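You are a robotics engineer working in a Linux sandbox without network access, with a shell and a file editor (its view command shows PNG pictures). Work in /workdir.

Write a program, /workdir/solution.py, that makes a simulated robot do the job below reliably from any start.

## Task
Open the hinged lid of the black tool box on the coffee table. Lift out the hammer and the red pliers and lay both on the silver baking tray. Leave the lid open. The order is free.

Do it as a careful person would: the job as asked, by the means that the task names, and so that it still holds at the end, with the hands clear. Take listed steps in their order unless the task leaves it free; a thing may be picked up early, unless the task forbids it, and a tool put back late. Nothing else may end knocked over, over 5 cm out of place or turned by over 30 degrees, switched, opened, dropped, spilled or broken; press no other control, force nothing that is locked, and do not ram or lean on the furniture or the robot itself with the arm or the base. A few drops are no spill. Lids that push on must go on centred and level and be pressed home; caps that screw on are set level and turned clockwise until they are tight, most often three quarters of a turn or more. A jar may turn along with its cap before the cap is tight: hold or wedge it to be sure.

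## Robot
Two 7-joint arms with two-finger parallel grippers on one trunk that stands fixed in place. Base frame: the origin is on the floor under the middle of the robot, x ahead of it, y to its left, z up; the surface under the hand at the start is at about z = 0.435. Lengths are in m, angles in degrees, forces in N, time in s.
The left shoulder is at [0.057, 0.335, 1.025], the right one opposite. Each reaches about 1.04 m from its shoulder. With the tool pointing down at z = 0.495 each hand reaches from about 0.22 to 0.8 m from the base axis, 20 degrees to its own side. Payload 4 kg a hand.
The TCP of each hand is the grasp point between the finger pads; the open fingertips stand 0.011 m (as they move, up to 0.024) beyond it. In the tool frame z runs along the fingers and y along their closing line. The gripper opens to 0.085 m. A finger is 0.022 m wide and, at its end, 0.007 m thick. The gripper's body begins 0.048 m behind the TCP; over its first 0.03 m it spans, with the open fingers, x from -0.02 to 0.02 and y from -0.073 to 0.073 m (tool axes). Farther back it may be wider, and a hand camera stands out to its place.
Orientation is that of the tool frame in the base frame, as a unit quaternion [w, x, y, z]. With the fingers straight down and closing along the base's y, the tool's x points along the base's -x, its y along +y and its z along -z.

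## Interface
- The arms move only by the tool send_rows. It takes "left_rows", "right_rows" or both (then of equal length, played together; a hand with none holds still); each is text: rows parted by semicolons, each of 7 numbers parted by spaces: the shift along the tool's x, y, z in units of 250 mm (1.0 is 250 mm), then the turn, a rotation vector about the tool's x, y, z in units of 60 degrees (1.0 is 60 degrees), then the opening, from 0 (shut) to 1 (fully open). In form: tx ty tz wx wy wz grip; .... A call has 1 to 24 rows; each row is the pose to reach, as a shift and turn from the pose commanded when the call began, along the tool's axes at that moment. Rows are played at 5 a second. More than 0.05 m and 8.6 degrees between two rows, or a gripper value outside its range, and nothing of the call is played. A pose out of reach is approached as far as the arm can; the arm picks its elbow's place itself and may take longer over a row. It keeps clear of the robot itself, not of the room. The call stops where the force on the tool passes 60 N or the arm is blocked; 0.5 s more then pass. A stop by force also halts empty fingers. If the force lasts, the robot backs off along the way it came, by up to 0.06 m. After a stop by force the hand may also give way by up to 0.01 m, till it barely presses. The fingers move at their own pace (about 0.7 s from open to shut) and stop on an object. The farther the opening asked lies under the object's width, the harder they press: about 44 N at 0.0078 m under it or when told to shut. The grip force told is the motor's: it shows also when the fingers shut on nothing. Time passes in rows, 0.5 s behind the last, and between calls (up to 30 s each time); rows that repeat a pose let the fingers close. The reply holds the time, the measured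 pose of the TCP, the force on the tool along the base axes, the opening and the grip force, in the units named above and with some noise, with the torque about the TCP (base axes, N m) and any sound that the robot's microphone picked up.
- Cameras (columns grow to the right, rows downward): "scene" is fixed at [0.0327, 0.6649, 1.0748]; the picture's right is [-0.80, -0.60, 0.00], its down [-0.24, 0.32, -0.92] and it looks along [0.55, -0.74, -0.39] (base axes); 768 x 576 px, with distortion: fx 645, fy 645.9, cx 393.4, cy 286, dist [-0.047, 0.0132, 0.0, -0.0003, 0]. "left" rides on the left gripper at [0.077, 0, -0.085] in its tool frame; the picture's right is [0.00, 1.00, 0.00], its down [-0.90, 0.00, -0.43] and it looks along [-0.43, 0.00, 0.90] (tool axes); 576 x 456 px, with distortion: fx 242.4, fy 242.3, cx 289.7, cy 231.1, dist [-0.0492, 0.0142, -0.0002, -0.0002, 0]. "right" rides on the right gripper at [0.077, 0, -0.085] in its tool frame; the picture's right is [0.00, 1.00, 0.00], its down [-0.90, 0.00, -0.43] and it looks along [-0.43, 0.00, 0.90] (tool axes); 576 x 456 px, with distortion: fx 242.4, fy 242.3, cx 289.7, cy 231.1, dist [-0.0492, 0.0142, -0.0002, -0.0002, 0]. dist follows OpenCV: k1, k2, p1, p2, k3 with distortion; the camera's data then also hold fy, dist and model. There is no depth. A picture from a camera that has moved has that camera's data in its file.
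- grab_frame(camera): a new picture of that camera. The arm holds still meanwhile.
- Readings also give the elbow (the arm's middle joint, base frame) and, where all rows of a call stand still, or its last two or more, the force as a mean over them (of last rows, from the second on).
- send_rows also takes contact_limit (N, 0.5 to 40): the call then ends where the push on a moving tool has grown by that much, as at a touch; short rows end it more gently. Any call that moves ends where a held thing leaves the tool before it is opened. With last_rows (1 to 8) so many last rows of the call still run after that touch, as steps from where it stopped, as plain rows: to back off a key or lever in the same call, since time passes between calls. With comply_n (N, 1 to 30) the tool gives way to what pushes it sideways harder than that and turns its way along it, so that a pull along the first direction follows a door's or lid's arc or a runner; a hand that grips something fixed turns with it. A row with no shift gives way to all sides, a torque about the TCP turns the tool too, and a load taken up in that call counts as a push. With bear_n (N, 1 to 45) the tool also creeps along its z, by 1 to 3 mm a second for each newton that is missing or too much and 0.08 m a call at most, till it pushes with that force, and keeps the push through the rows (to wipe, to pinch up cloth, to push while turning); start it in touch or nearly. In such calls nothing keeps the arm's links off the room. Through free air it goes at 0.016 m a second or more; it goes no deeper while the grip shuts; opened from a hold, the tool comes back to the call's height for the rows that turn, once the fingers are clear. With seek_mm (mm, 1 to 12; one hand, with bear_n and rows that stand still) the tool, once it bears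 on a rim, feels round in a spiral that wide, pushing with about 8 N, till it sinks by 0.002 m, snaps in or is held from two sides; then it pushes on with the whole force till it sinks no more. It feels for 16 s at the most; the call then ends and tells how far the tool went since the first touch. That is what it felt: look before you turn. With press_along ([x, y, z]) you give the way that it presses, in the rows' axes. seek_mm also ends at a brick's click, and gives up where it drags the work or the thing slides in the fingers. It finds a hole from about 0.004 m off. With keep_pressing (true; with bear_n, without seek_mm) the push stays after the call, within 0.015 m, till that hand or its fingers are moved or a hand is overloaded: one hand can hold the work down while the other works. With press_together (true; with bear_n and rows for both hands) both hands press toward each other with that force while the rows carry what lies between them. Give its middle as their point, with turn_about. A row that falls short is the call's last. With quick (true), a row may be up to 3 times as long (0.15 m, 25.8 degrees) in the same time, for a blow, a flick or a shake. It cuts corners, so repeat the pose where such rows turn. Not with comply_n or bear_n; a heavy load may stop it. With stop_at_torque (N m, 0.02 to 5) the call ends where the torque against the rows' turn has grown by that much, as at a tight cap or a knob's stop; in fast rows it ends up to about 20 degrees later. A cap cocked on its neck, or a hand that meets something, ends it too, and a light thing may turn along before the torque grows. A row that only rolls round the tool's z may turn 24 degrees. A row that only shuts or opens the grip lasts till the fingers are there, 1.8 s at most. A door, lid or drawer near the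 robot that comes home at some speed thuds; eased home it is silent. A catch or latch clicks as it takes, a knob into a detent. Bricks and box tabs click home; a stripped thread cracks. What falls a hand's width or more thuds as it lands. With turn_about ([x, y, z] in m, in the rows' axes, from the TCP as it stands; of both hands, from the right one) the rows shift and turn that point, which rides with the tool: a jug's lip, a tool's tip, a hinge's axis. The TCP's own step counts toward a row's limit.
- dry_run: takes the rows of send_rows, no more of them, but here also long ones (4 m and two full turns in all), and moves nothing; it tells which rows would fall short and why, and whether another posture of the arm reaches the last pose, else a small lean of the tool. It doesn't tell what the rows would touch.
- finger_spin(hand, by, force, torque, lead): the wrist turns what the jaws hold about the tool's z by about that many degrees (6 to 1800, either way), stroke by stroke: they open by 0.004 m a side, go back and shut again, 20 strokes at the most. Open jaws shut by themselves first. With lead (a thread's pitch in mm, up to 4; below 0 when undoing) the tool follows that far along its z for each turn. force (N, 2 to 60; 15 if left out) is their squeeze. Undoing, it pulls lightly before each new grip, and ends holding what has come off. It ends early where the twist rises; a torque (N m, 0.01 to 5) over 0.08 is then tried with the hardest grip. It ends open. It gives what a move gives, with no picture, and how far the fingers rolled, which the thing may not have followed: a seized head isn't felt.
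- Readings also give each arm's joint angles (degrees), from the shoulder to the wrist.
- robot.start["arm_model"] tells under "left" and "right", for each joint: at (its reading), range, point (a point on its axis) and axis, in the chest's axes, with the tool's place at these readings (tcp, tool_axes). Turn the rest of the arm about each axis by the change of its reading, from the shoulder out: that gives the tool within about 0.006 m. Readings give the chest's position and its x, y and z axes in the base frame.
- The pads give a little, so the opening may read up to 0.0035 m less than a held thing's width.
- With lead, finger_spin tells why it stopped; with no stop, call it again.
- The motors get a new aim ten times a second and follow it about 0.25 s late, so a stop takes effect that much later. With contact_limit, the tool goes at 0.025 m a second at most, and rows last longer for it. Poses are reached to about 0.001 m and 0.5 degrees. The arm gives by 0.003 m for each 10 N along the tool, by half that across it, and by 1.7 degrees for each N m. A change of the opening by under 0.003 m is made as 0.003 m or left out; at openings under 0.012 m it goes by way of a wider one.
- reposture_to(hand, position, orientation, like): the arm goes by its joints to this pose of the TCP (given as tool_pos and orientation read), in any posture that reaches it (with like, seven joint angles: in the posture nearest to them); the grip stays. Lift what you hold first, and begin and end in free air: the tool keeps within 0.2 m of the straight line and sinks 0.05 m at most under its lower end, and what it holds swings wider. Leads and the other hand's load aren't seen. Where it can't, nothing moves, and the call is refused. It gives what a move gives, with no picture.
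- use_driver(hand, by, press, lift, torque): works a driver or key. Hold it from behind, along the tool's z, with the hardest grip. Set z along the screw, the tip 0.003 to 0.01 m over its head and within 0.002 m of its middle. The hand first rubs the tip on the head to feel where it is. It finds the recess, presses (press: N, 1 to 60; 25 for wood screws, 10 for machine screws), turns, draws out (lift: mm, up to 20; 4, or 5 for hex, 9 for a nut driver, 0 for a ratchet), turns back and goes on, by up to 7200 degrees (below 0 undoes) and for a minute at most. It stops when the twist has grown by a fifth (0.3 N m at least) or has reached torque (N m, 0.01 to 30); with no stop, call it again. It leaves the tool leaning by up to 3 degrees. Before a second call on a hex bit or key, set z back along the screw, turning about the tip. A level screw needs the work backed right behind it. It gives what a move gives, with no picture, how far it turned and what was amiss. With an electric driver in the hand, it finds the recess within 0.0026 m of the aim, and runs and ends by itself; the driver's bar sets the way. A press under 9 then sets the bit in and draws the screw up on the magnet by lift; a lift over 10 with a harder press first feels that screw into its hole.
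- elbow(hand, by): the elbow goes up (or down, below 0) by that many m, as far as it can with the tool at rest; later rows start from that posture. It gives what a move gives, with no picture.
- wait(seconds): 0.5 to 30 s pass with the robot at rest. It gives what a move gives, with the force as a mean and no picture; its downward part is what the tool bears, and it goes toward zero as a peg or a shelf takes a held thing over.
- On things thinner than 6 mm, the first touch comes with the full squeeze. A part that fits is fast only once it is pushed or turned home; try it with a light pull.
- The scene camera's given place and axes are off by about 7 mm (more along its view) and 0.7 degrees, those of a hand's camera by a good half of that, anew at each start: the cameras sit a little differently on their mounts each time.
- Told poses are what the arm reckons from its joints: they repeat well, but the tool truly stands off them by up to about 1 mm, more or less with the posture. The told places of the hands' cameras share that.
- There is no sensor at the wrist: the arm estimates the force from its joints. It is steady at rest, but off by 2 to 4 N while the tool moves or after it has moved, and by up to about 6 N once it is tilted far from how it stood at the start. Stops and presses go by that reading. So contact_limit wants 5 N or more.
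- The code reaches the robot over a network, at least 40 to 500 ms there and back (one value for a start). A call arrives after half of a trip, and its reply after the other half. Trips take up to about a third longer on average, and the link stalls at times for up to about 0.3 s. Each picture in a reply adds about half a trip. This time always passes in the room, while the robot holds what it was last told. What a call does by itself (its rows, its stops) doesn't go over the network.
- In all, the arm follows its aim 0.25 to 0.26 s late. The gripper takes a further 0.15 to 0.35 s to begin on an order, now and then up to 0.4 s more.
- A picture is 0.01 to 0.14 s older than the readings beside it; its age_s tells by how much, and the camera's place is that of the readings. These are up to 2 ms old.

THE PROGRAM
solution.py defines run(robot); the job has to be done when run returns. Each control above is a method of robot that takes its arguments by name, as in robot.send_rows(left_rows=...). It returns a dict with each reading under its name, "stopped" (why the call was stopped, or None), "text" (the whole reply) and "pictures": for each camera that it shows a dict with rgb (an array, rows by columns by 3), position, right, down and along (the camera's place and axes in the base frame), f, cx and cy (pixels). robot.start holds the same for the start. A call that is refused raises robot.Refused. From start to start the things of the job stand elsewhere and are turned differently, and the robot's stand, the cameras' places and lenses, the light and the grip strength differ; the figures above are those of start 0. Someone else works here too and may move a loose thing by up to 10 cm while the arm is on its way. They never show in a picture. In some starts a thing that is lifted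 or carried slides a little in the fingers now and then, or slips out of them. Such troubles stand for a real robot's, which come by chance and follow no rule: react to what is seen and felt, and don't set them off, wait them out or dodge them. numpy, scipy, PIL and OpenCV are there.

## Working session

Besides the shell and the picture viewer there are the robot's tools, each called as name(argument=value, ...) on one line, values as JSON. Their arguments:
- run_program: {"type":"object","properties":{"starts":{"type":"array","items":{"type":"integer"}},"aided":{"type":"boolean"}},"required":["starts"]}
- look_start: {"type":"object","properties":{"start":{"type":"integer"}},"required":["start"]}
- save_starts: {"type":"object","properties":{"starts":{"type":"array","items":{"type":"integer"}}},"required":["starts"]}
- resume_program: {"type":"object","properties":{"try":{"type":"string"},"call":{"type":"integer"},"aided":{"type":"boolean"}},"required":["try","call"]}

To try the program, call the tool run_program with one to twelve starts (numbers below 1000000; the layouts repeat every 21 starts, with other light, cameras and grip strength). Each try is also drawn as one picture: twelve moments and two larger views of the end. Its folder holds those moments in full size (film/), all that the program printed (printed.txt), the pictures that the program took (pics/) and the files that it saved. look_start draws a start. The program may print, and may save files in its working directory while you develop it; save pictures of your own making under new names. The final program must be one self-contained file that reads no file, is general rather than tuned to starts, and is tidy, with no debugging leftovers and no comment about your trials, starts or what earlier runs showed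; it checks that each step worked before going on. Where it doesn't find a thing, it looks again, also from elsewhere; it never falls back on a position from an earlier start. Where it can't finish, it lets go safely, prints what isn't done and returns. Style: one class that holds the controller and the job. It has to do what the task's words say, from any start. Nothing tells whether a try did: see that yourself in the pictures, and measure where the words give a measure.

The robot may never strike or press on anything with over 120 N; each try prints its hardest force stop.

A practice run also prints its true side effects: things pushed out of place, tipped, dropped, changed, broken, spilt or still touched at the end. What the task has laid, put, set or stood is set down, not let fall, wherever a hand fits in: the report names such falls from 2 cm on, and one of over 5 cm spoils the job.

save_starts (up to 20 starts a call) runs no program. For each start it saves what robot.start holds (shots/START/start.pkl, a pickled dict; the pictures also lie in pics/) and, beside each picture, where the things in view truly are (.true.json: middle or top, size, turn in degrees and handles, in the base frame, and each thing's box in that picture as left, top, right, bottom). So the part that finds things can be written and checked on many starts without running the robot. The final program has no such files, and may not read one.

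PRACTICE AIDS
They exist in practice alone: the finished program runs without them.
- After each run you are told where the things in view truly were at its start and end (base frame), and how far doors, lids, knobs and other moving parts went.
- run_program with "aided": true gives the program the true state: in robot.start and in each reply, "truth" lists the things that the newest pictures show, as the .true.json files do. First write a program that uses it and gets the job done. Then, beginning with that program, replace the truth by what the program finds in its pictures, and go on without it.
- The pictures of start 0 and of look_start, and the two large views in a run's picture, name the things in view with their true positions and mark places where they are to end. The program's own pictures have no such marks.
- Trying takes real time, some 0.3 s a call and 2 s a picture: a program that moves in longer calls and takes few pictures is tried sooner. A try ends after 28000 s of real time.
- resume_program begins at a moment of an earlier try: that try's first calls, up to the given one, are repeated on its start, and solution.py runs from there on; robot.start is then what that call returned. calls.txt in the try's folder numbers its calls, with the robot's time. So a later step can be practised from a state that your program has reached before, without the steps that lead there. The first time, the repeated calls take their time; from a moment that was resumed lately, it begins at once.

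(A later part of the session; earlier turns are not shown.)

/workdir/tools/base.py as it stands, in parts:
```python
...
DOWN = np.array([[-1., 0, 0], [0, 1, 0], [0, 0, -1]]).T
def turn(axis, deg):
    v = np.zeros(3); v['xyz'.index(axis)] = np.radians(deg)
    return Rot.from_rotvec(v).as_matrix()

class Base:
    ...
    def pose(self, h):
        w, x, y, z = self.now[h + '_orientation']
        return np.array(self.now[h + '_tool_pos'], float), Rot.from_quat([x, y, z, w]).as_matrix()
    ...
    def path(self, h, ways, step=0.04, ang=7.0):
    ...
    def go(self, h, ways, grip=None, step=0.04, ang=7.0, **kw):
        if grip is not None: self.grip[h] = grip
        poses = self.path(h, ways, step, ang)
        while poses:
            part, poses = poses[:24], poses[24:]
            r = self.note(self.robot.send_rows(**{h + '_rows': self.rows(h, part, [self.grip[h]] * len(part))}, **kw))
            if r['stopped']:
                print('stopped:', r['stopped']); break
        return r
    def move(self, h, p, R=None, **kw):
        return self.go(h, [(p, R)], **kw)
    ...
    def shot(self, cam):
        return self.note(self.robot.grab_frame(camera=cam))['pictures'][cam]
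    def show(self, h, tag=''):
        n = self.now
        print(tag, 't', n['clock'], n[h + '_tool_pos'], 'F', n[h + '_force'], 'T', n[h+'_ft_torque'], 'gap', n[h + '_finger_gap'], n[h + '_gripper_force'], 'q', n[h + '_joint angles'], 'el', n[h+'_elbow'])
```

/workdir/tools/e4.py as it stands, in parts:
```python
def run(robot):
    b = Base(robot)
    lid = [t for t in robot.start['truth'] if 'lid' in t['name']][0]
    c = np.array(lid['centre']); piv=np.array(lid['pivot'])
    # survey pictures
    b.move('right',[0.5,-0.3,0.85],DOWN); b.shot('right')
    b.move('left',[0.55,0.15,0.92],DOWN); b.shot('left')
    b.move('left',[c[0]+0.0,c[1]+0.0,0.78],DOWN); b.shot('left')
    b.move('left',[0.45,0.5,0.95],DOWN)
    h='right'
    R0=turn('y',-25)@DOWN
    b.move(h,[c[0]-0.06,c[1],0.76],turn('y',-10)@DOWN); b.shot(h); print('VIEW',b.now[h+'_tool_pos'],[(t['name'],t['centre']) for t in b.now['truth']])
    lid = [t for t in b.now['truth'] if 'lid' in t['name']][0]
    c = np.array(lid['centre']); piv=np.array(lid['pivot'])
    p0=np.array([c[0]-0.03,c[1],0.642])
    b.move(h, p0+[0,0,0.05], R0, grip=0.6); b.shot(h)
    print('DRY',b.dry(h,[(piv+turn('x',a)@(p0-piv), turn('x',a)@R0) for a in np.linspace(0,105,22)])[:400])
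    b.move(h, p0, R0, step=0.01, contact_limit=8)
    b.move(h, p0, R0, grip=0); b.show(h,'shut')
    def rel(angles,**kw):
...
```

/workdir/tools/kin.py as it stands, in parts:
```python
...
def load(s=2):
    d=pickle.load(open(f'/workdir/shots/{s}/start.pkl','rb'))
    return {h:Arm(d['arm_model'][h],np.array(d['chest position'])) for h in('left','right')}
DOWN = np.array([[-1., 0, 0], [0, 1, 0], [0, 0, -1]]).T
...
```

View /workdir/out/a.jpg

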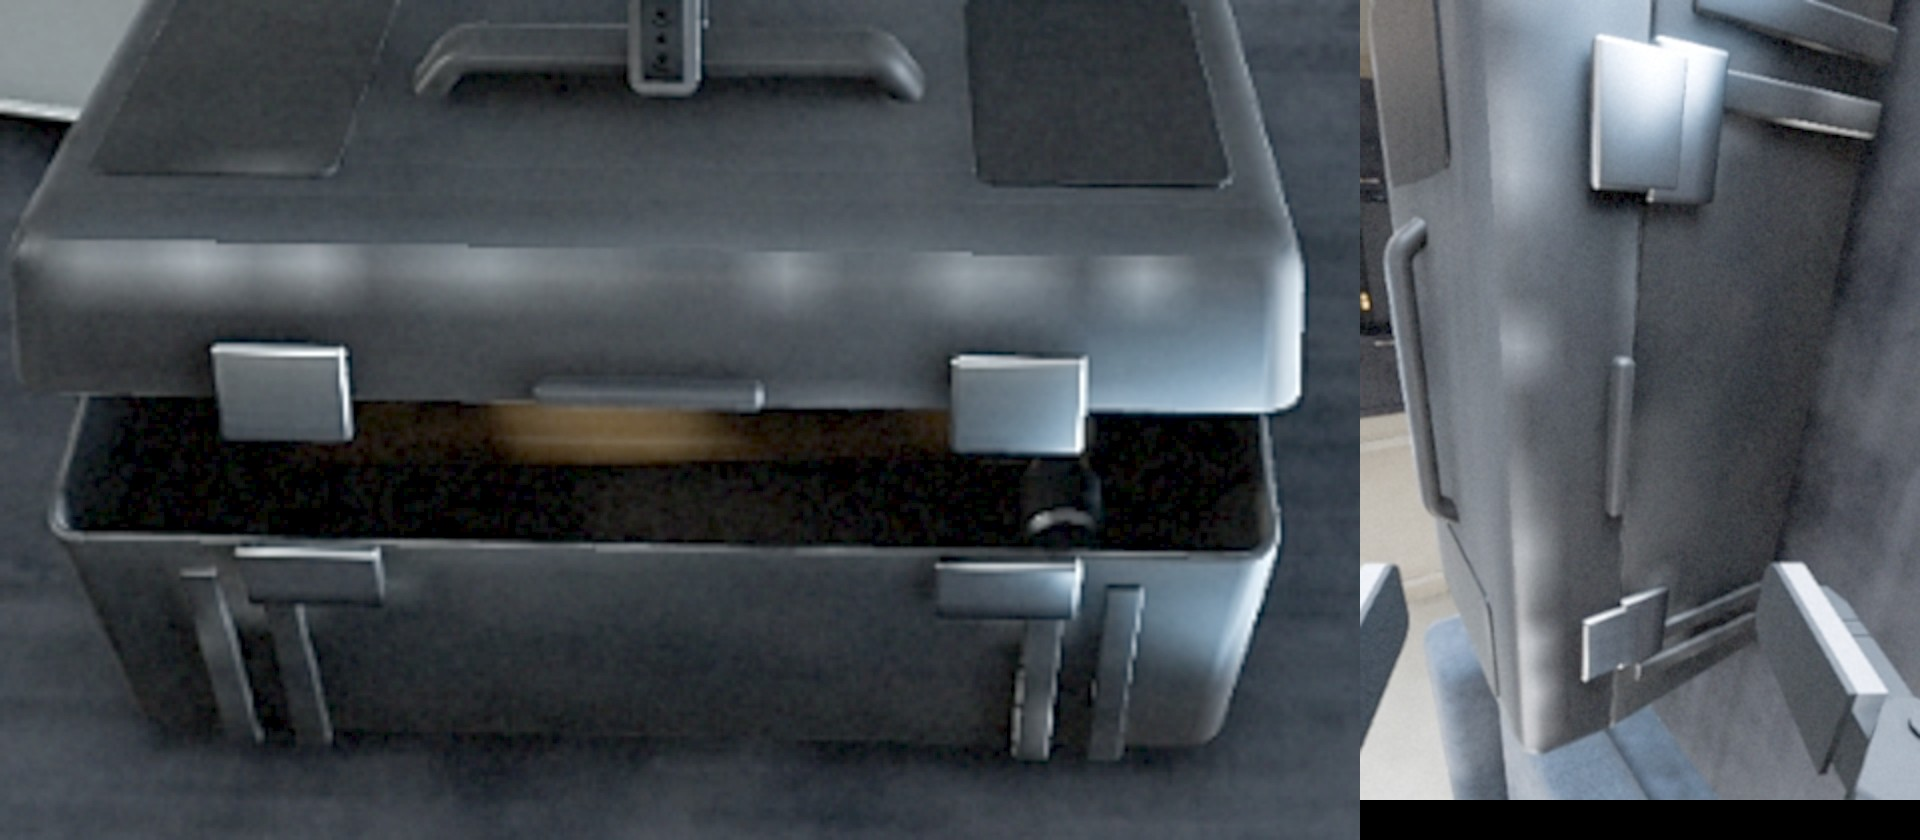

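```bash
cd /workdir; cat > tools/e8.py <<'E'
def run(robot):
    b = Base(robot)
    lid = [t for t in robot.start['truth'] if 'lid' in t['name']][0]
    c = np.array(lid['centre']); piv=np.array(lid['pivot'])
    b.move('right',[0.4,-0.4,0.9],DOWN)
    h='left'
    R=turn('x',-45)@DOWN@turn('z',90)
    b.move(h,[c[0],c[1]+0.2,0.72],R,grip=0); b.show(h)
    tip=R@np.array([-0.011,0,0.024]); print(tip)
    def box():
        b.shot('left'); T={t['name']:t for t in b.now['truth']}; return np.array(T['tool box']['centre'])
    b.move(h,np.array([c[0],c[1]+0.125,0.6])-tip,R)
    for dx,z in [(0,0.595),(0,0.58),(0,0.565),(0,0.545),(0,0.50),(-0.06,0.565),(-0.06,0.55),(-0.115,0.565),(-0.115,0.543),(-0.115,0.515),(-0.147,0.515),(-0.17,0.515),(-0.17,0.46)]:
        b.move(h,np.array([c[0]+dx,c[1]+0.122,z])-tip,R); bc=box()
        r=b.move(h,np.array([c[0]+dx,c[1]+0.085,z])-tip,R,step=0.002,contact_limit=5)
        p,RR=b.pose(h); t=p+RR@np.array([-0.011,0,0.024]); bc2=box()
        print(dx,z,'tip rel',(t-[bc2[0],bc2[1]+0.001,0]).round(4),'box moved',(bc2-bc).round(3),r[h+'_force'])
        b.move(h,np.array([c[0]+dx,c[1]+0.122,z])-tip,R)
E
sed -i "s/print('stopped:', r\['stopped'\]); break/(kw.get('contact_limit') and 'changed by' in r['stopped']) or print('stopped:', r['stopped']); break/" tools/base.py
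cat tools/base.py tools/e8.py > solution.py; python3 - <<'E'
from PIL import Image
import numpy as np, glob
fs=sorted(glob.glob('runs/009_start15/pics/*left.png'))[2:]
W=Image.new('RGB',(576*3,456))
for i,f in enumerate(fs): W.paste(Image.fromarray((255*(np.array(Image.open(f).convert('RGB'))/255)**0.6).astype('uint8')),(576*i,0))
W.save('out/a.jpg',quality=90)
E
```

```text
(no output)
```

run_program(starts=[12], aided=true)

```text
start 12: the program crashed; ended at 9 s after 7 calls; force stops 0; side effects: none; picture: runs/010_start12/film.png
truly, at the start (base frame, m): tool box lid middle [0.613, 0.111, 0.602], turned to -0.0 degrees (shut 0.0, open 105.0); baking tray middle [0.639, -0.204, 0.444], turned -177.0 degrees
truly, at the end (base frame, m): tool box lid middle [0.613, 0.111, 0.602], turned to -0.0 degrees (shut 0.0, open 105.0); baking tray middle [0.639, -0.204, 0.444], turned -177.0 degrees; tool box middle [0.613, 0.11, 0.496], turned 180.0 degrees
truly, parts that move: tool box lid turns from 0 (shut) to 105 (open) degrees: -0 at the start, -0 to -0 on the way, -0 at the end
 t 5.1 [0.5948, 0.313, 0.8375] F [0.4, -0.1, -0.7] T [-0.22, 0.06, -0.16] gap 0.0 18.4 q [-44.3, 97.3, -115.4, 93.4, 88.0, 92.6, 175.3] el [0.349, 0.632, 0.977]
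[ 2.44249065e-18 -2.47487373e-02 -9.19238816e-03]
Traceback (most recent call last):
  File "solution.py", line 72, in run
    r=b.move(h,np.array([c[0]+dx,c[1]+0.085,z])-tip,R,step=0.002,contact_limit=5)
  File "solution.py", line 49, in move
    return self.go(h, [(p, R)], **kw)
           ~~~~~~~^^^^^^^^^^^^^^^^^^^
  File "solution.py", line 44, in go
    r = self.note(self.robot.send_rows(**{h + '_rows': self.rows(h, part, [self.grip[h]] * len(part))}, **kw))
                  ~~~~~~~~~~~~~~~~~~~~^^^^^^^^^^^^^^^^^^^^^^^^^^^^^^^^^^^^^^^^^^^^^^^^^^^^^^^^^^^^^^^^^^^^^^^
Refused: row 1 steps farther than a row can; nothing moved
```

View /workdir/out/a.jpg

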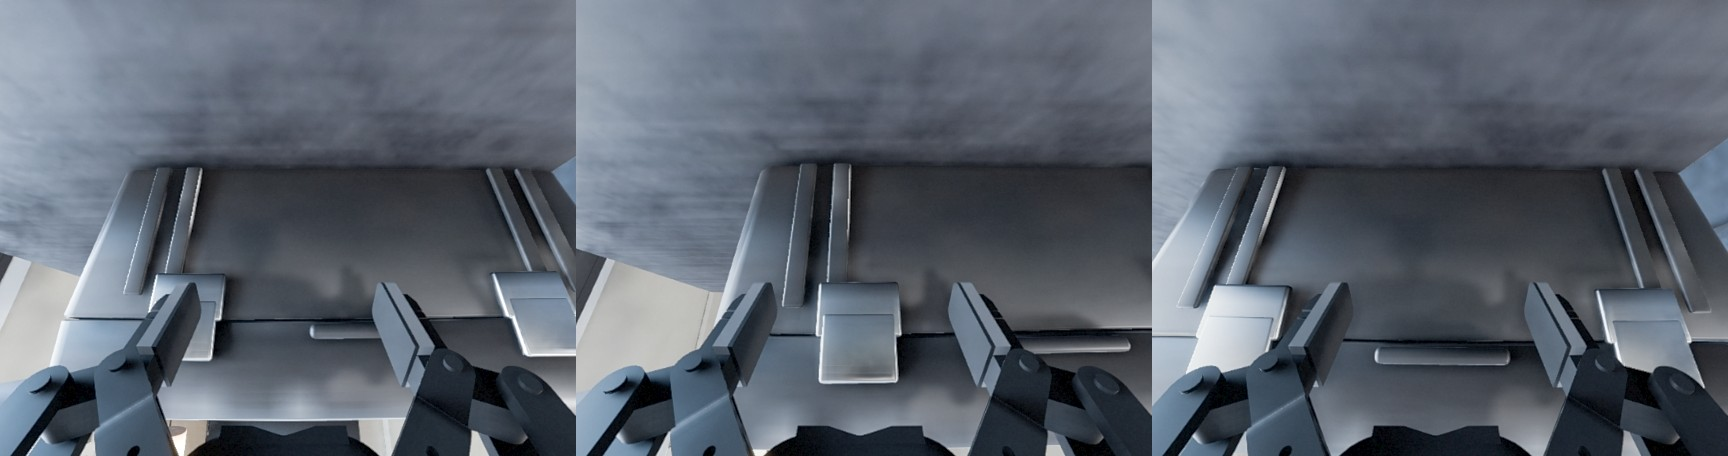

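```bash
cd /workdir; sed -i "s/turn('z',90)/turn('z',-90)/; s/\[-0.011,0,0.024\]/[0.011,0,0.024]/g" tools/e8.py; cat tools/base.py tools/e8.py > solution.py
```

```text
(no output)
```

run_program(starts=[12], aided=true)

```text
start 12: the program ran to its end; ended at 92 s after 68 calls; force stops 0; side effects: none; picture: runs/011_start12/film.png
truly, at the start (base frame, m): tool box lid middle [0.613, 0.111, 0.602], turned to -0.0 degrees (shut 0.0, open 105.0); baking tray middle [0.639, -0.204, 0.444], turned -177.0 degrees
truly, at the end (base frame, m): tool box lid middle [0.614, 0.108, 0.602], turned to -0.0 degrees (shut 0.0, open 105.0); baking tray middle [0.639, -0.204, 0.444], turned -177.0 degrees; tool box middle [0.614, 0.107, 0.496], turned -180.0 degrees
truly, parts that move: tool box lid turns from 0 (shut) to 105 (open) degrees: -0 at the start, -0 to -0 on the way, -0 at the end
 t 6.8 [0.6129, 0.3113, 0.7203] F [0.4, 1.3, -1.6] T [-0.4, 0.11, -0.16] gap 0.0 18.7 q [-41.6, 78.4, -47.4, 72.1, 6.0, 55.1, 106.5] el [0.3629, 0.609, 1.1139]
[-2.44249065e-18 -2.47487373e-02 -9.19238816e-03]
0 0.595 tip rel [4.000e-04 9.870e-02 5.955e-01] box moved [0. 0. 0.] [0.2, 1.8, -0.7]
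0 0.58 tip rel [-3.000e-04  1.004e-01  5.806e-01] box moved [0. 0. 0.] [0.1, 2.0, -1.0]
0 0.565 tip rel [3.000e-04 1.087e-01 5.650e-01] box moved [0. 0. 0.] [-0.1, 2.4, -1.3]
0 0.545 tip rel [-4.000e-04  1.028e-01  5.450e-01] box moved [ 0.    -0.001  0.   ] [0.1, 0.3, -0.9]
0 0.5 tip rel [-1.000e-04  1.007e-01  5.004e-01] box moved [0. 0. 0.] [-1.4, 1.4, -0.5]
-0.06 0.565 tip rel [-0.0595  0.1028  0.5645] box moved [0. 0. 0.] [0.5, 1.3, -1.2]
-0.06 0.55 tip rel [-0.0605  0.103   0.5503] box moved [0. 0. 0.] [0.4, 1.7, -1.3]
-0.115 0.565 tip rel [-0.1149  0.1026  0.5648] box moved [0. 0. 0.] [-0.7, 1.8, -0.5]
-0.115 0.543 tip rel [-0.1148  0.1027  0.5428] box moved [0. 0. 0.] [0.6, 1.1, -1.4]
-0.115 0.515 tip rel [-0.1147  0.1013  0.5158] box moved [0. 0. 0.] [0.3, 1.5, -0.6]
-0.147 0.515 tip rel [-0.1472  0.1009  0.5154] box moved [0. 0. 0.] [0.2, 2.1, -1.3]
-0.17 0.515 tip rel [-0.1702  0.1009  0.5147] box moved [0. 0. 0.] [0.5, 2.1, -0.9]
-0.17 0.46 tip rel [-0.1704  0.1002  0.4599] box moved [ 0.001 -0.002  0.   ] [0.4, 0.5, -0.6]
```

```bash
cd /workdir; cat > tools/e9.py <<'E'
def run(robot):
    b = Base(robot)
    lid = [t for t in robot.start['truth'] if 'lid' in t['name']][0]
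    c = np.array(lid['centre']); piv=np.array(lid['pivot'])
    b.move('right',[0.4,-0.4,0.9],DOWN)
    h='left'
    R0=DOWN
    p0=np.array([c[0]-0.02,c[1],0.640])
    b.move(h, p0+[0,0,0.05], R0, grip=0.8)
    b.move(h, p0, R0, step=0.01)
    b.move(h, p0, R0, grip=0)
    f0=np.array(b.now[h+'_force'])
    p00,R00=b.pose(h); log=[]
    for i in range(22):
        p,R=b.pose(h)
        r=b.move(h,p+[0,0,0.003 if i==0 else 0.0007],R); p,R=b.pose(h)
        log.append(round(-r[h+'_force'][2]))
        if p[2]-p00[2]>0.005: break
    print('grip',r[h+'_gripper_force'],log)
E
cat tools/base.py tools/e9.py > solution.py
```

```text
(no output)
```

run_program(starts=[21,31,41,42,52,62,63,73,83,84,94,104], aided=true)

```text
start 21: the program ran to its end; ended at 15 s after 11 calls; force stops 0; side effects: tool box lid is still touched; picture: runs/012_start21/film.png
truly, at the start (base frame, m): tool box lid middle [0.406, 0.061, 0.602], turned to -0.0 degrees (shut 0.0, open 105.0); baking tray middle [0.59, -0.287, 0.444], turned -3.0 degrees
truly, at the end (base frame, m): tool box lid middle [0.406, 0.061, 0.607], turned to 2.5 degrees (shut 0.0, open 105.0); hammer middle [0.406, 0.037, 0.455], turned 180.0 degrees; baking tray middle [0.59, -0.287, 0.444], turned -3.0 degrees; tool box middle [0.406, 0.062, 0.496], turned 180.0 degrees
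truly, parts that move: tool box lid turns from 0 (shut) to 105 (open) degrees: -0 at the start, -0 to 2.5 on the way, 2.5 at the end
grip 32.4 [6, 9, 12, 15, 15, 12, 9]

start 31: the program ran to its end; ended at 26 s after 22 calls; force stops 0; side effects: tool box lid is still touched; picture: runs/012_start31/film.png
truly, at the start (base frame, m): tool box lid middle [0.433, 0.061, 0.602], turned to -0.0 degrees (shut 0.0, open 105.0); baking tray middle [0.421, -0.227, 0.444], turned -1.0 degrees
truly, at the end (base frame, m): tool box lid middle [0.432, 0.063, 0.607], turned to 0.1 degrees (shut 0.0, open 105.0); baking tray middle [0.421, -0.227, 0.444], turned -1.0 degrees; tool box middle [0.431, 0.062, 0.501], turned -180.0 degrees
truly, parts that move: tool box lid turns from 0 (shut) to 105 (open) degrees: -0 at the start, -0 to 0.1 on the way, 0.1 at the end
grip 31.8 [7, 4, 8, 12, 13, 15, 15, 18, 21, 20, 22, 22, 24, 26, 24, 22, 24, 23]

start 41: the program ran to its end; ended at 15 s after 12 calls; force stops 0; side effects: tool box lid is still touched; picture: runs/012_start41/film.png
truly, at the start (base frame, m): tool box lid middle [0.424, 0.061, 0.602], turned to -0.0 degrees (shut 0.0, open 105.0); baking tray middle [0.402, -0.23, 0.444], turned 7.0 degrees
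truly, at the end (base frame, m): tool box lid middle [0.424, 0.061, 0.607], turned to 2.8 degrees (shut 0.0, open 105.0); baking tray middle [0.402, -0.23, 0.444], turned 7.0 degrees; tool box middle [0.424, 0.062, 0.496], turned 180.0 degrees
truly, parts that move: tool box lid turns from 0 (shut) to 105 (open) degrees: -0 at the start, -0 to 2.9 on the way, 2.8 at the end
grip 25.6 [8, 7, 13, 14, 14, 16, 16, 11]

start 42: the program ran to its end; ended at 21 s after 21 calls; force stops 0; side effects: tool box lid is still touched; picture: runs/012_start42/film.png
truly, at the start (base frame, m): tool box lid middle [0.406, 0.061, 0.602], turned to -0.0 degrees (shut 0.0, open 105.0); baking tray middle [0.59, -0.287, 0.444], turned -3.0 degrees
truly, at the end (base frame, m): tool box lid middle [0.405, 0.063, 0.607], turned to 0.1 degrees (shut 0.0, open 105.0); baking tray middle [0.59, -0.287, 0.444], turned -3.0 degrees; tool box middle [0.405, 0.061, 0.502], turned -180.0 degrees
truly, parts that move: tool box lid turns from 0 (shut) to 105 (open) degrees: -0 at the start, -0 to 0.1 on the way, 0.1 at the end
grip 39.7 [4, 5, 9, 9, 15, 17, 18, 18, 22, 20, 23, 22, 23, 22, 21, 22, 24]

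start 52: the program ran to its end; ended at 14 s after 11 calls; force stops 0; side effects: tool box lid is still touched; picture: runs/012_start52/film.png
truly, at the start (base frame, m): tool box lid middle [0.433, 0.061, 0.602], turned to -0.0 degrees (shut 0.0, open 105.0); baking tray middle [0.421, -0.227, 0.444], turned -1.0 degrees
truly, at the end (base frame, m): tool box lid middle [0.432, 0.06, 0.608], turned to 3.0 degrees (shut 0.0, open 105.0); hammer middle [0.432, 0.036, 0.455], turned 180.0 degrees; baking tray middle [0.421, -0.227, 0.444], turned -1.0 degrees; tool box middle [0.432, 0.061, 0.496], turned 180.0 degrees
truly, parts that move: tool box lid turns from 0 (shut) to 105 (open) degrees: -0 at the start, -0 to 3.1 on the way, 3 at the end
grip 22.8 [7, 8, 10, 14, 17, 14, 8]

start 62: the program ran to its end; ended at 25 s after 20 calls; force stops 0; side effects: tool box lid is still touched; picture: runs/012_start62/film.png
truly, at the start (base frame, m): tool box lid middle [0.424, 0.061, 0.602], turned to -0.0 degrees (shut 0.0, open 105.0); baking tray middle [0.402, -0.23, 0.444], turned 7.0 degrees
truly, at the end (base frame, m): tool box lid middle [0.423, 0.063, 0.606], turned to 0.1 degrees (shut 0.0, open 105.0); baking tray middle [0.402, -0.23, 0.444], turned 7.0 degrees; tool box middle [0.422, 0.061, 0.5], turned -180.0 degrees
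truly, parts that move: tool box lid turns from 0 (shut) to 105 (open) degrees: -0 at the start, -0 to 0.1 on the way, 0.1 at the end
grip 40.8 [8, 10, 10, 18, 18, 17, 20, 20, 22, 24, 25, 24, 26, 24, 27, 23]

start 63: the program ran to its end; ended at 17 s after 12 calls; force stops 0; side effects: tool box lid is still touched; picture: runs/012_start63/film.png
truly, at the start (base frame, m): tool box lid middle [0.406, 0.061, 0.602], turned to -0.0 degrees (shut 0.0, open 105.0); baking tray middle [0.59, -0.287, 0.444], turned -3.0 degrees
truly, at the end (base frame, m): tool box lid middle [0.407, 0.062, 0.607], turned to 2.6 degrees (shut 0.0, open 105.0); baking tray middle [0.59, -0.287, 0.444], turned -3.0 degrees; tool box middle [0.407, 0.063, 0.497], turned -180.0 degrees
truly, parts that move: tool box lid turns from 0 (shut) to 105 (open) degrees: -0 at the start, -0 to 2.6 on the way, 2.6 at the end
grip 38.1 [5, 8, 8, 11, 16, 15, 10, 10]

start 73: the program ran to its end; ended at 25 s after 22 calls; force stops 0; side effects: tool box lid is still touched; picture: runs/012_start73/film.png
truly, at the start (base frame, m): tool box lid middle [0.433, 0.061, 0.602], turned to -0.0 degrees (shut 0.0, open 105.0); baking tray middle [0.421, -0.227, 0.444], turned -1.0 degrees
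truly, at the end (base frame, m): tool box lid middle [0.431, 0.062, 0.607], turned to 0.1 degrees (shut 0.0, open 105.0); baking tray middle [0.421, -0.227, 0.444], turned -1.0 degrees; tool box middle [0.43, 0.06, 0.501], turned 180.0 degrees
truly, parts that move: tool box lid turns from 0 (shut) to 105 (open) degrees: -0 at the start, -0 to 0.1 on the way, 0.1 at the end
grip 36.7 [5, 9, 9, 13, 15, 18, 16, 18, 20, 21, 23, 22, 23, 23, 22, 24, 25, 22]

start 83: the program ran to its end; ended at 19 s after 20 calls; force stops 0; side effects: tool box lid is still touched; pliers does not stay where it was left; hammer does not stay where it was left; picture: runs/012_start83/film.png
truly, at the start (base frame, m): tool box lid middle [0.424, 0.061, 0.602], turned to -0.0 degrees (shut 0.0, open 105.0); baking tray middle [0.402, -0.23, 0.444], turned 7.0 degrees
truly, at the end (base frame, m): tool box lid middle [0.422, 0.062, 0.607], turned to 0.1 degrees (shut 0.0, open 105.0); baking tray middle [0.402, -0.23, 0.444], turned 7.0 degrees; tool box middle [0.421, 0.061, 0.501], turned 180.0 degrees
truly, parts that move: tool box lid turns from 0 (shut) to 105 (open) degrees: -0 at the start, -0 to 0.1 on the way, 0.1 at the end
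grip 29.9 [9, 9, 10, 12, 17, 16, 20, 21, 21, 22, 22, 25, 23, 24, 24, 23]

start 84: the program ran to its end; ended at 22 s after 22 calls; force stops 0; side effects: tool box lid is still touched; picture: runs/012_start84/film.png
truly, at the start (base frame, m): tool box lid middle [0.406, 0.061, 0.602], turned to -0.0 degrees (shut 0.0, open 105.0); baking tray middle [0.59, -0.287, 0.444], turned -3.0 degrees
truly, at the end (base frame, m): tool box lid middle [0.404, 0.064, 0.607], turned to 0.2 degrees (shut 0.0, open 105.0); hammer middle [0.404, 0.037, 0.459], turned -180.0 degrees; baking tray middle [0.59, -0.287, 0.444], turned -3.0 degrees; tool box middle [0.404, 0.062, 0.501], turned -180.0 degrees
truly, parts that move: tool box lid turns from 0 (shut) to 105 (open) degrees: -0 at the start, -0 to 0.2 on the way, 0.2 at the end
grip 33.9 [4, 5, 8, 10, 11, 14, 18, 20, 20, 21, 22, 25, 22, 24, 24, 23, 24, 23]

start 94: the program ran to its end; ended at 14 s after 11 calls; force stops 0; side effects: tool box lid is still touched; picture: runs/012_start94/film.png
truly, at the start (base frame, m): tool box lid middle [0.433, 0.061, 0.602], turned to -0.0 degrees (shut 0.0, open 105.0); baking tray middle [0.421, -0.227, 0.444], turned -1.0 degrees
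truly, at the end (base frame, m): tool box lid middle [0.433, 0.061, 0.608], turned to 3.1 degrees (shut 0.0, open 105.0); baking tray middle [0.421, -0.227, 0.444], turned -1.0 degrees; tool box middle [0.433, 0.063, 0.497], turned -180.0 degrees
truly, parts that move: tool box lid turns from 0 (shut) to 105 (open) degrees: -0 at the start, -0 to 3.2 on the way, 3.1 at the end
grip 25.7 [7, 8, 9, 11, 18, 17, 10]

start 104: the program ran to its end; ended at 24 s after 21 calls; force stops 0; side effects: tool box lid is still touched; picture: runs/012_start104/film.png
truly, at the start (base frame, m): tool box lid middle [0.424, 0.061, 0.602], turned to -0.0 degrees (shut 0.0, open 105.0); baking tray middle [0.402, -0.23, 0.444], turned 7.0 degrees
truly, at the end (base frame, m): tool box lid middle [0.424, 0.063, 0.607], turned to 0.1 degrees (shut 0.0, open 105.0); baking tray middle [0.402, -0.23, 0.444], turned 7.0 degrees; tool box middle [0.424, 0.061, 0.501], turned 180.0 degrees
truly, parts that move: tool box lid turns from 0 (shut) to 105 (open) degrees: -0 at the start, -0 to 0.1 on the way, 0.1 at the end
grip 29.8 [8, 11, 12, 17, 15, 17, 20, 19, 21, 23, 25, 22, 22, 22, 23, 25, 25]
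```

```bash
cd /workdir; cat > tools/e10.py <<'E'
def run(robot):
    b = Base(robot)
    lid = [t for t in robot.start['truth'] if 'lid' in t['name']][0]
    c = np.array(lid['centre']); piv=np.array(lid['pivot'])
    def box():
        b.shot('left'); T={t['name']:t for t in b.now['truth']}; return T['tool box lid']['now'],T['tool box']['centre'],T['tool box']['yaw']
    def extra(r):
        return {k:r[k] for k in set(r)-set(robot.start) if 'allow' not in k and k!='truth'}
    # backstop
    h='right'
    R=turn('x',35)@DOWN@turn('z',90)
    tip=R@np.array([0.011,0,0.011])
    x=c[0]-0.09
    b.move(h,np.array([x,c[1]-0.15,0.75])-tip,R,grip=1); b.show(h)
    b.move(h,np.array([x,c[1]-0.125,0.545])-tip,R); b.show(h)
    b.move(h,np.array([x,c[1]-0.085,0.545])-tip,R,step=0.002,contact_limit=5); b.show(h,'back'); print(b.pose(h)[0]+tip-c)
    h='left'
    R=turn('z',-2)@turn('x',-60)@DOWN@turn('z',-90)
    A=np.array([0.011,0.046,0.011])
    x=c[0]-0.105
    b.move(h,np.array([x,c[1]+0.16,0.72])-R@A,R,grip=1); b.show(h)
    b.move(h,np.array([x,c[1]+0.125,0.551])-R@A,R); b.show(h)
    print('A',R@A,'B',R@(A*[1,-1,1]))
    b.move(h,np.array([x,c[1]+0.085,0.551])-R@A,R,step=0.002,contact_limit=6); b.show(h,'front'); print(b.pose(h)[0]+R@A-c,box())
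    for i in range(6):
        p,R=b.pose(h); b.move(h,p+[0,-0.003,0],R); print(b.now['left_force'],b.now['left_ft_torque'],b.now['right_force'],b.now['left_finger_gap'])
        if b.now['left_force'][1]>24: break
    print(box())
    for i in range(8):
        p,R=b.pose(h); a=p+R@A; T=turn('y',-1.5)
        r=b.move(h,a+T@(p-a),T@R); p,R=b.pose(h)
        print(i,'A',(p+R@A-[c[0],c[1],0]).round(4),'B',(p+R@(A*[1,-1,1])-[c[0],c[1],0]).round(4),b.now['left_force'],b.now['left_ft_torque'],box(),extra(r))
    b.shot('scene')
    p,R=b.pose(h); b.move(h,p+[0,0.04,0],R,step=0.004); print(box())
E
cat tools/base.py tools/e10.py > solution.py
```

```text
(no output)
```

run_program(starts=[4,31], aided=true)

```text
start 4: the program crashed; ended at 15 s after 8 calls; force stops 0; side effects: none; picture: runs/013_start4/film.png
truly, at the start (base frame, m): tool box lid middle [0.694, 0.061, 0.602], turned to -0.0 degrees (shut 0.0, open 105.0); baking tray middle [0.611, -0.248, 0.444], turned -167.0 degrees
truly, at the end (base frame, m): tool box lid middle [0.694, 0.061, 0.602], turned to -0.0 degrees (shut 0.0, open 105.0); baking tray middle [0.611, -0.248, 0.444], turned -167.0 degrees; tool box middle [0.694, 0.06, 0.496], turned 180.0 degrees
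truly, parts that move: tool box lid turns from 0 (shut) to 105 (open) degrees: -0 at the start, -0 to -0 on the way, -0 at the end
 t 3.6 [0.6041, -0.1041, 0.7525] F [0.3, -0.2, 0.9] T [-0.14, -0.07, -0.07] gap 0.0853 0.0 q [-12.6, 62.4, -32.1, 84.3, -12.0, 35.8, 96.4] el [0.421, -0.417, 1.2229]
 t 5.5 [0.6044, -0.0796, 0.5478] F [0.3, 0.3, 1.3] T [-0.14, -0.09, -0.05] gap 0.0853 0.0 q [-8.4, 87.0, -30.5, 72.1, -10.2, 25.9, 105.3] el [0.4749, -0.398, 1.0501]
back t 9.1 [0.6034, -0.0588, 0.5475] F [1.4, -0.4, -0.3] T [-0.06, -0.16, -0.08] gap 0.0853 0.3 q [-6.1, 87.0, -30.5, 72.1, -10.7, 24.2, 103.4] el [0.4771, -0.3811, 1.0499]
[-0.0906     -0.10447999 -0.05720133]
 t 11.7 [0.5937, 0.2821, 0.812] F [1.1, -0.1, -1.0] T [0.07, 0.2, 0.02] gap 0.0853 0.0 q [19.0, 76.5, 76.8, 68.3, -82.5, 114.0, -175.5] el [0.4523, 0.2058, 1.1171]
 t 12.7 [0.5929, 0.2816, 0.808] F [0.7, 0.9, -1.7] T [-0.17, 0.08, 0.15] gap 0.0853 0.1 q [19.5, 79.4, 81.4, 69.1, -87.1, 117.4, -174.9] el [0.4549, 0.202, 1.096]
A [-0.04649639 -0.01341175  0.00402628] B [ 0.04544757 -0.0166225   0.00402628]
Traceback (most recent call last):
  File "solution.py", line 81, in run
    b.move(h,np.array([x,c[1]+0.085,0.551])-R@A,R,step=0.002,contact_limit=6); b.show(h,'front'); print(b.pose(h)[0]+R@A-c,box())
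    ~~~~~~^^^^^^^^^^^^^^^^^^^^^^^^^^^^^^^^^^^^^^^^^^^^^^^^^^^^^^^^^^^^^^^^^^^
  File "solution.py", line 49, in move
    return self.go(h, [(p, R)], **kw)
           ~~~~~~~^^^^^^^^^^^^^^^^^^^
  File "solution.py", line 44, in go
    r = self.note(self.robot.send_rows(**{h + '_rows': self.rows(h, part, [self.grip[h]] * len(part))}, **kw))
                  ~~~~~~~~~~~~~~~~~~~~^^^^^^^^^^^^^^^^^^^^^^^^^^^^^^^^^^^^^^^^^^^^^^^^^^^^^^^^^^^^^^^^^^^^^^^
Refused: row 1 steps farther than a row can; nothing moved

start 31: the program ran to its end; ended at 40 s after 33 calls; force stops 0; side effects: none; picture: runs/013_start31/film.png
truly, at the start (base frame, m): tool box lid middle [0.433, 0.061, 0.602], turned to -0.0 degrees (shut 0.0, open 105.0); baking tray middle [0.421, -0.227, 0.444], turned -1.0 degrees
truly, at the end (base frame, m): tool box lid middle [0.434, 0.055, 0.602], turned to -0.0 degrees (shut 0.0, open 105.0); baking tray middle [0.421, -0.227, 0.444], turned -1.0 degrees; tool box middle [0.434, 0.054, 0.496], turned 180.0 degrees
truly, parts that move: tool box lid turns from 0 (shut) to 105 (open) degrees: -0 at the start, -0 to 0.1 on the way, -0 at the end
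.5, 120.4, 4.8, -24.7, 94.8] el [0.472, -0.414, 1.0251]
[-0.0906     -0.10397999 -0.05720133]
 t 12.7 [0.3744, 0.2337, 0.7161] F [-1.1, 1.3, -1.0] T [-0.21, -0.04, 0.14] gap 0.0852 0.1 q [-53.5, 76.5, -34.2, 115.4, -24.2, 33.5, 149.1] el [0.2979, 0.662, 1.1272]
 t 14.6 [0.3753, 0.1998, 0.5466] F [-1.5, 1.2, -0.5] T [-0.22, -0.19, 0.24] gap 0.0852 0.0 q [-50.0, 100.9, -31.4, 99.2, -16.4, 27.4, 152.5] el [0.3209, 0.651, 0.9477]
A [-0.04649639 -0.01341175  0.00402628] B [ 0.04544757 -0.0166225   0.00402628]
front t 18.1 [0.375, 0.1803, 0.5465] F [0.0, 3.3, -0.1] T [-0.19, 0.08, 0.01] gap 0.0852 0.9 q [-49.2, 102.3, -32.9, 100.8, -16.7, 23.6, 152.1] el [0.3241, 0.6461, 0.9391]
[-0.10449639  0.10588825 -0.05147372] (-0.0, [0.433, 0.06, 0.496], 180.0)
[-0.1, 6.5, 0.9] [-0.15, 0.03, 0.1] [-2.3, -0.5, 0.1] 0.0856
[-0.1, 9.1, -0.3] [-0.15, 0.1, 0.22] [-2.3, -0.5, 0.1] 0.086
[0.3, 10.8, -0.2] [-0.24, 0.09, 0.35] [-2.4, -3.4, 0.2] 0.0864
[0.5, 14.1, 1.2] [-0.24, 0.08, 0.3] [-2.6, -5.3, 0.8] 0.0864
[-0.6, 16.9, 2.0] [-0.29, 0.11, 0.26] [-3.2, -8.4, 1.5] 0.0864
[-0.3, 18.9, 3.0] [-0.24, 0.14, 0.18] [-3.0, -10.5, 1.7] 0.0864
(-0.0, [0.433, 0.055, 0.496], 180.0)
0 A [-0.1002  0.0976  0.5479] B [-0.0083  0.0961  0.55  ] [0.7, 17.9, 0.6] [-0.21, 0.33, 0.04] (-0.0, [0.433, 0.055, 0.496], 180.0) {}
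1 A [-0.0998  0.0977  0.5464] B [-0.0079  0.0961  0.5511] [1.8, 16.7, 1.0] [-0.07, 0.43, 0.25] (-0.0, [0.433, 0.055, 0.496], 180.0) {}
2 A [-0.0997  0.0979  0.5462] B [-0.008   0.0961  0.5529] [1.7, 17.0, 0.7] [-0.11, 0.44, 0.23] (-0.0, [0.433, 0.055, 0.496], 180.0) {}
3 A [-0.0998  0.0976  0.5457] B [-0.0083  0.0961  0.555 ] [2.8, 15.7, 0.3] [-0.03, 0.34, -0.01] (-0.0, [0.433, 0.055, 0.496], 180.0) {}
4 A [-0.0999  0.0978  0.5454] B [-0.0086  0.096   0.5571] [2.5, 15.0, -0.8] [0.01, 0.44, 0.03] (0.0, [0.433, 0.055, 0.496], 180.0) {}
5 A [-0.0997  0.0973  0.5445] B [-0.0087  0.096   0.5581] [2.7, 14.3, -2.6] [0.0, 0.52, -0.09] (0.1, [0.433, 0.055, 0.497], 180.0) {}
6 A [-0.0998  0.0971  0.5435] B [-0.0092  0.0957  0.5594] [2.2, 14.1, -10.0] [-0.08, 0.56, 0.04] (0.1, [0.433, 0.054, 0.497], 180.0) {}
stopped: stopped in row 1 (left hand): the held thing left the tool; the commanded pose is now the measured one
7 A [-0.0999  0.0977  0.5409] B [-0.0096  0.0973  0.5581] [-1.0, 3.5, -4.7] [0.22, 0.23, 0.11] (0.0, [0.433, 0.054, 0.496], 180.0) {'stopped in row 1 (left hand)': 'the held thing left the tool; the commanded pose is now the measured one'}
(-0.0, [0.434, 0.054, 0.496], 180.0)
```

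```bash
cd /workdir; cat > tools/ov.py <<'E'
import sys; sys.path.insert(0,'tools')
from kin import *
import cv2
def proj(P,pic):
    C=(np.atleast_2d(P)-pic['position'])@np.array([pic['right'],pic['down'],pic['along']]).T
    x,y=C[:,0]/C[:,2],C[:,1]/C[:,2]; k1,k2,p1,p2,k3=pic['dist']; r=x*x+y*y; s=1+k1*r+k2*r*r+k3*r**3
    return np.c_[pic['f']*(x*s+2*p1*x*y+p2*(r+2*x*x))+pic['cx'],pic['fy']*(y*s+p1*(r+2*y*y)+2*p2*x*y)+pic['cy']]
def plane(pic,o,u,v,us,vs):
    U,V=np.meshgrid(us,vs); P=o+U[...,None]*u+V[...,None]*v
    m=proj(P.reshape(-1,3),pic).reshape(*U.shape,2).astype('f4')
    return cv2.remap(pic['rgb'],m[...,0],m[...,1],cv2.INTER_CUBIC)
if __name__=='__main__':
    tiles=[]
    for s in range(40):
        d=pickle.load(open(f'shots/{s}/start.pkl','rb')); pic=d['pictures']['scene']
        for h in ('left','right'):
            p=np.array(d[h+'_tool_pos']); v=p+[0,0,0.1]-pic['position']; n=np.linalg.norm(v); v/=n
            uv=proj(p+[0,0,0.22],pic)[0]
            if 0<uv[1]<576 and 50<uv[0]<720 and abs(v[2])<0.45:
                for ax,k in ((1,'xz'),(0,'yz')):
                    if abs(v[ax])>0.9: tiles.append((k,-abs(v[ax]),s,h,p,pic))
    out=[]
    for k in('xz','yz'):
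        for t in sorted([t for t in tiles if t[0]==k],key=lambda t:t[1])[:2]:
            _,sc,s,h,p,pic=t; print(k,sc,s,h)
            u=np.array([-1.,0,0]) if k=='xz' else np.array([0,1.,0])
            im=plane(pic,p,u,np.array([0,0,1.]),np.arange(-.12,.14,.0005),np.arange(.30,-.03,-.0005))
            im=(255*(im/255)**0.6).astype('uint8')
            for i in range(0,im.shape[1],40): cv2.line(im,(i,0),(i,im.shape[0]),(255,0,0) if i==240 else (0,200,0),1); cv2.putText(im,str(i//2-120),(i+1,12),0,0.35,(255,0,0))
            for j in range(0,im.shape[0],40): cv2.line(im,(0,j),(im.shape[1],j),(0,200,0),1); cv2.putText(im,str(300-j//2),(1,j-2),0,0.35,(255,0,0))
            out.append(im)
    cv2.imwrite('out/a.jpg',np.hstack(out)[...,::-1])
E
python3 tools/ov.py
```

```text
xz -0.9153787090281171 20 left
```

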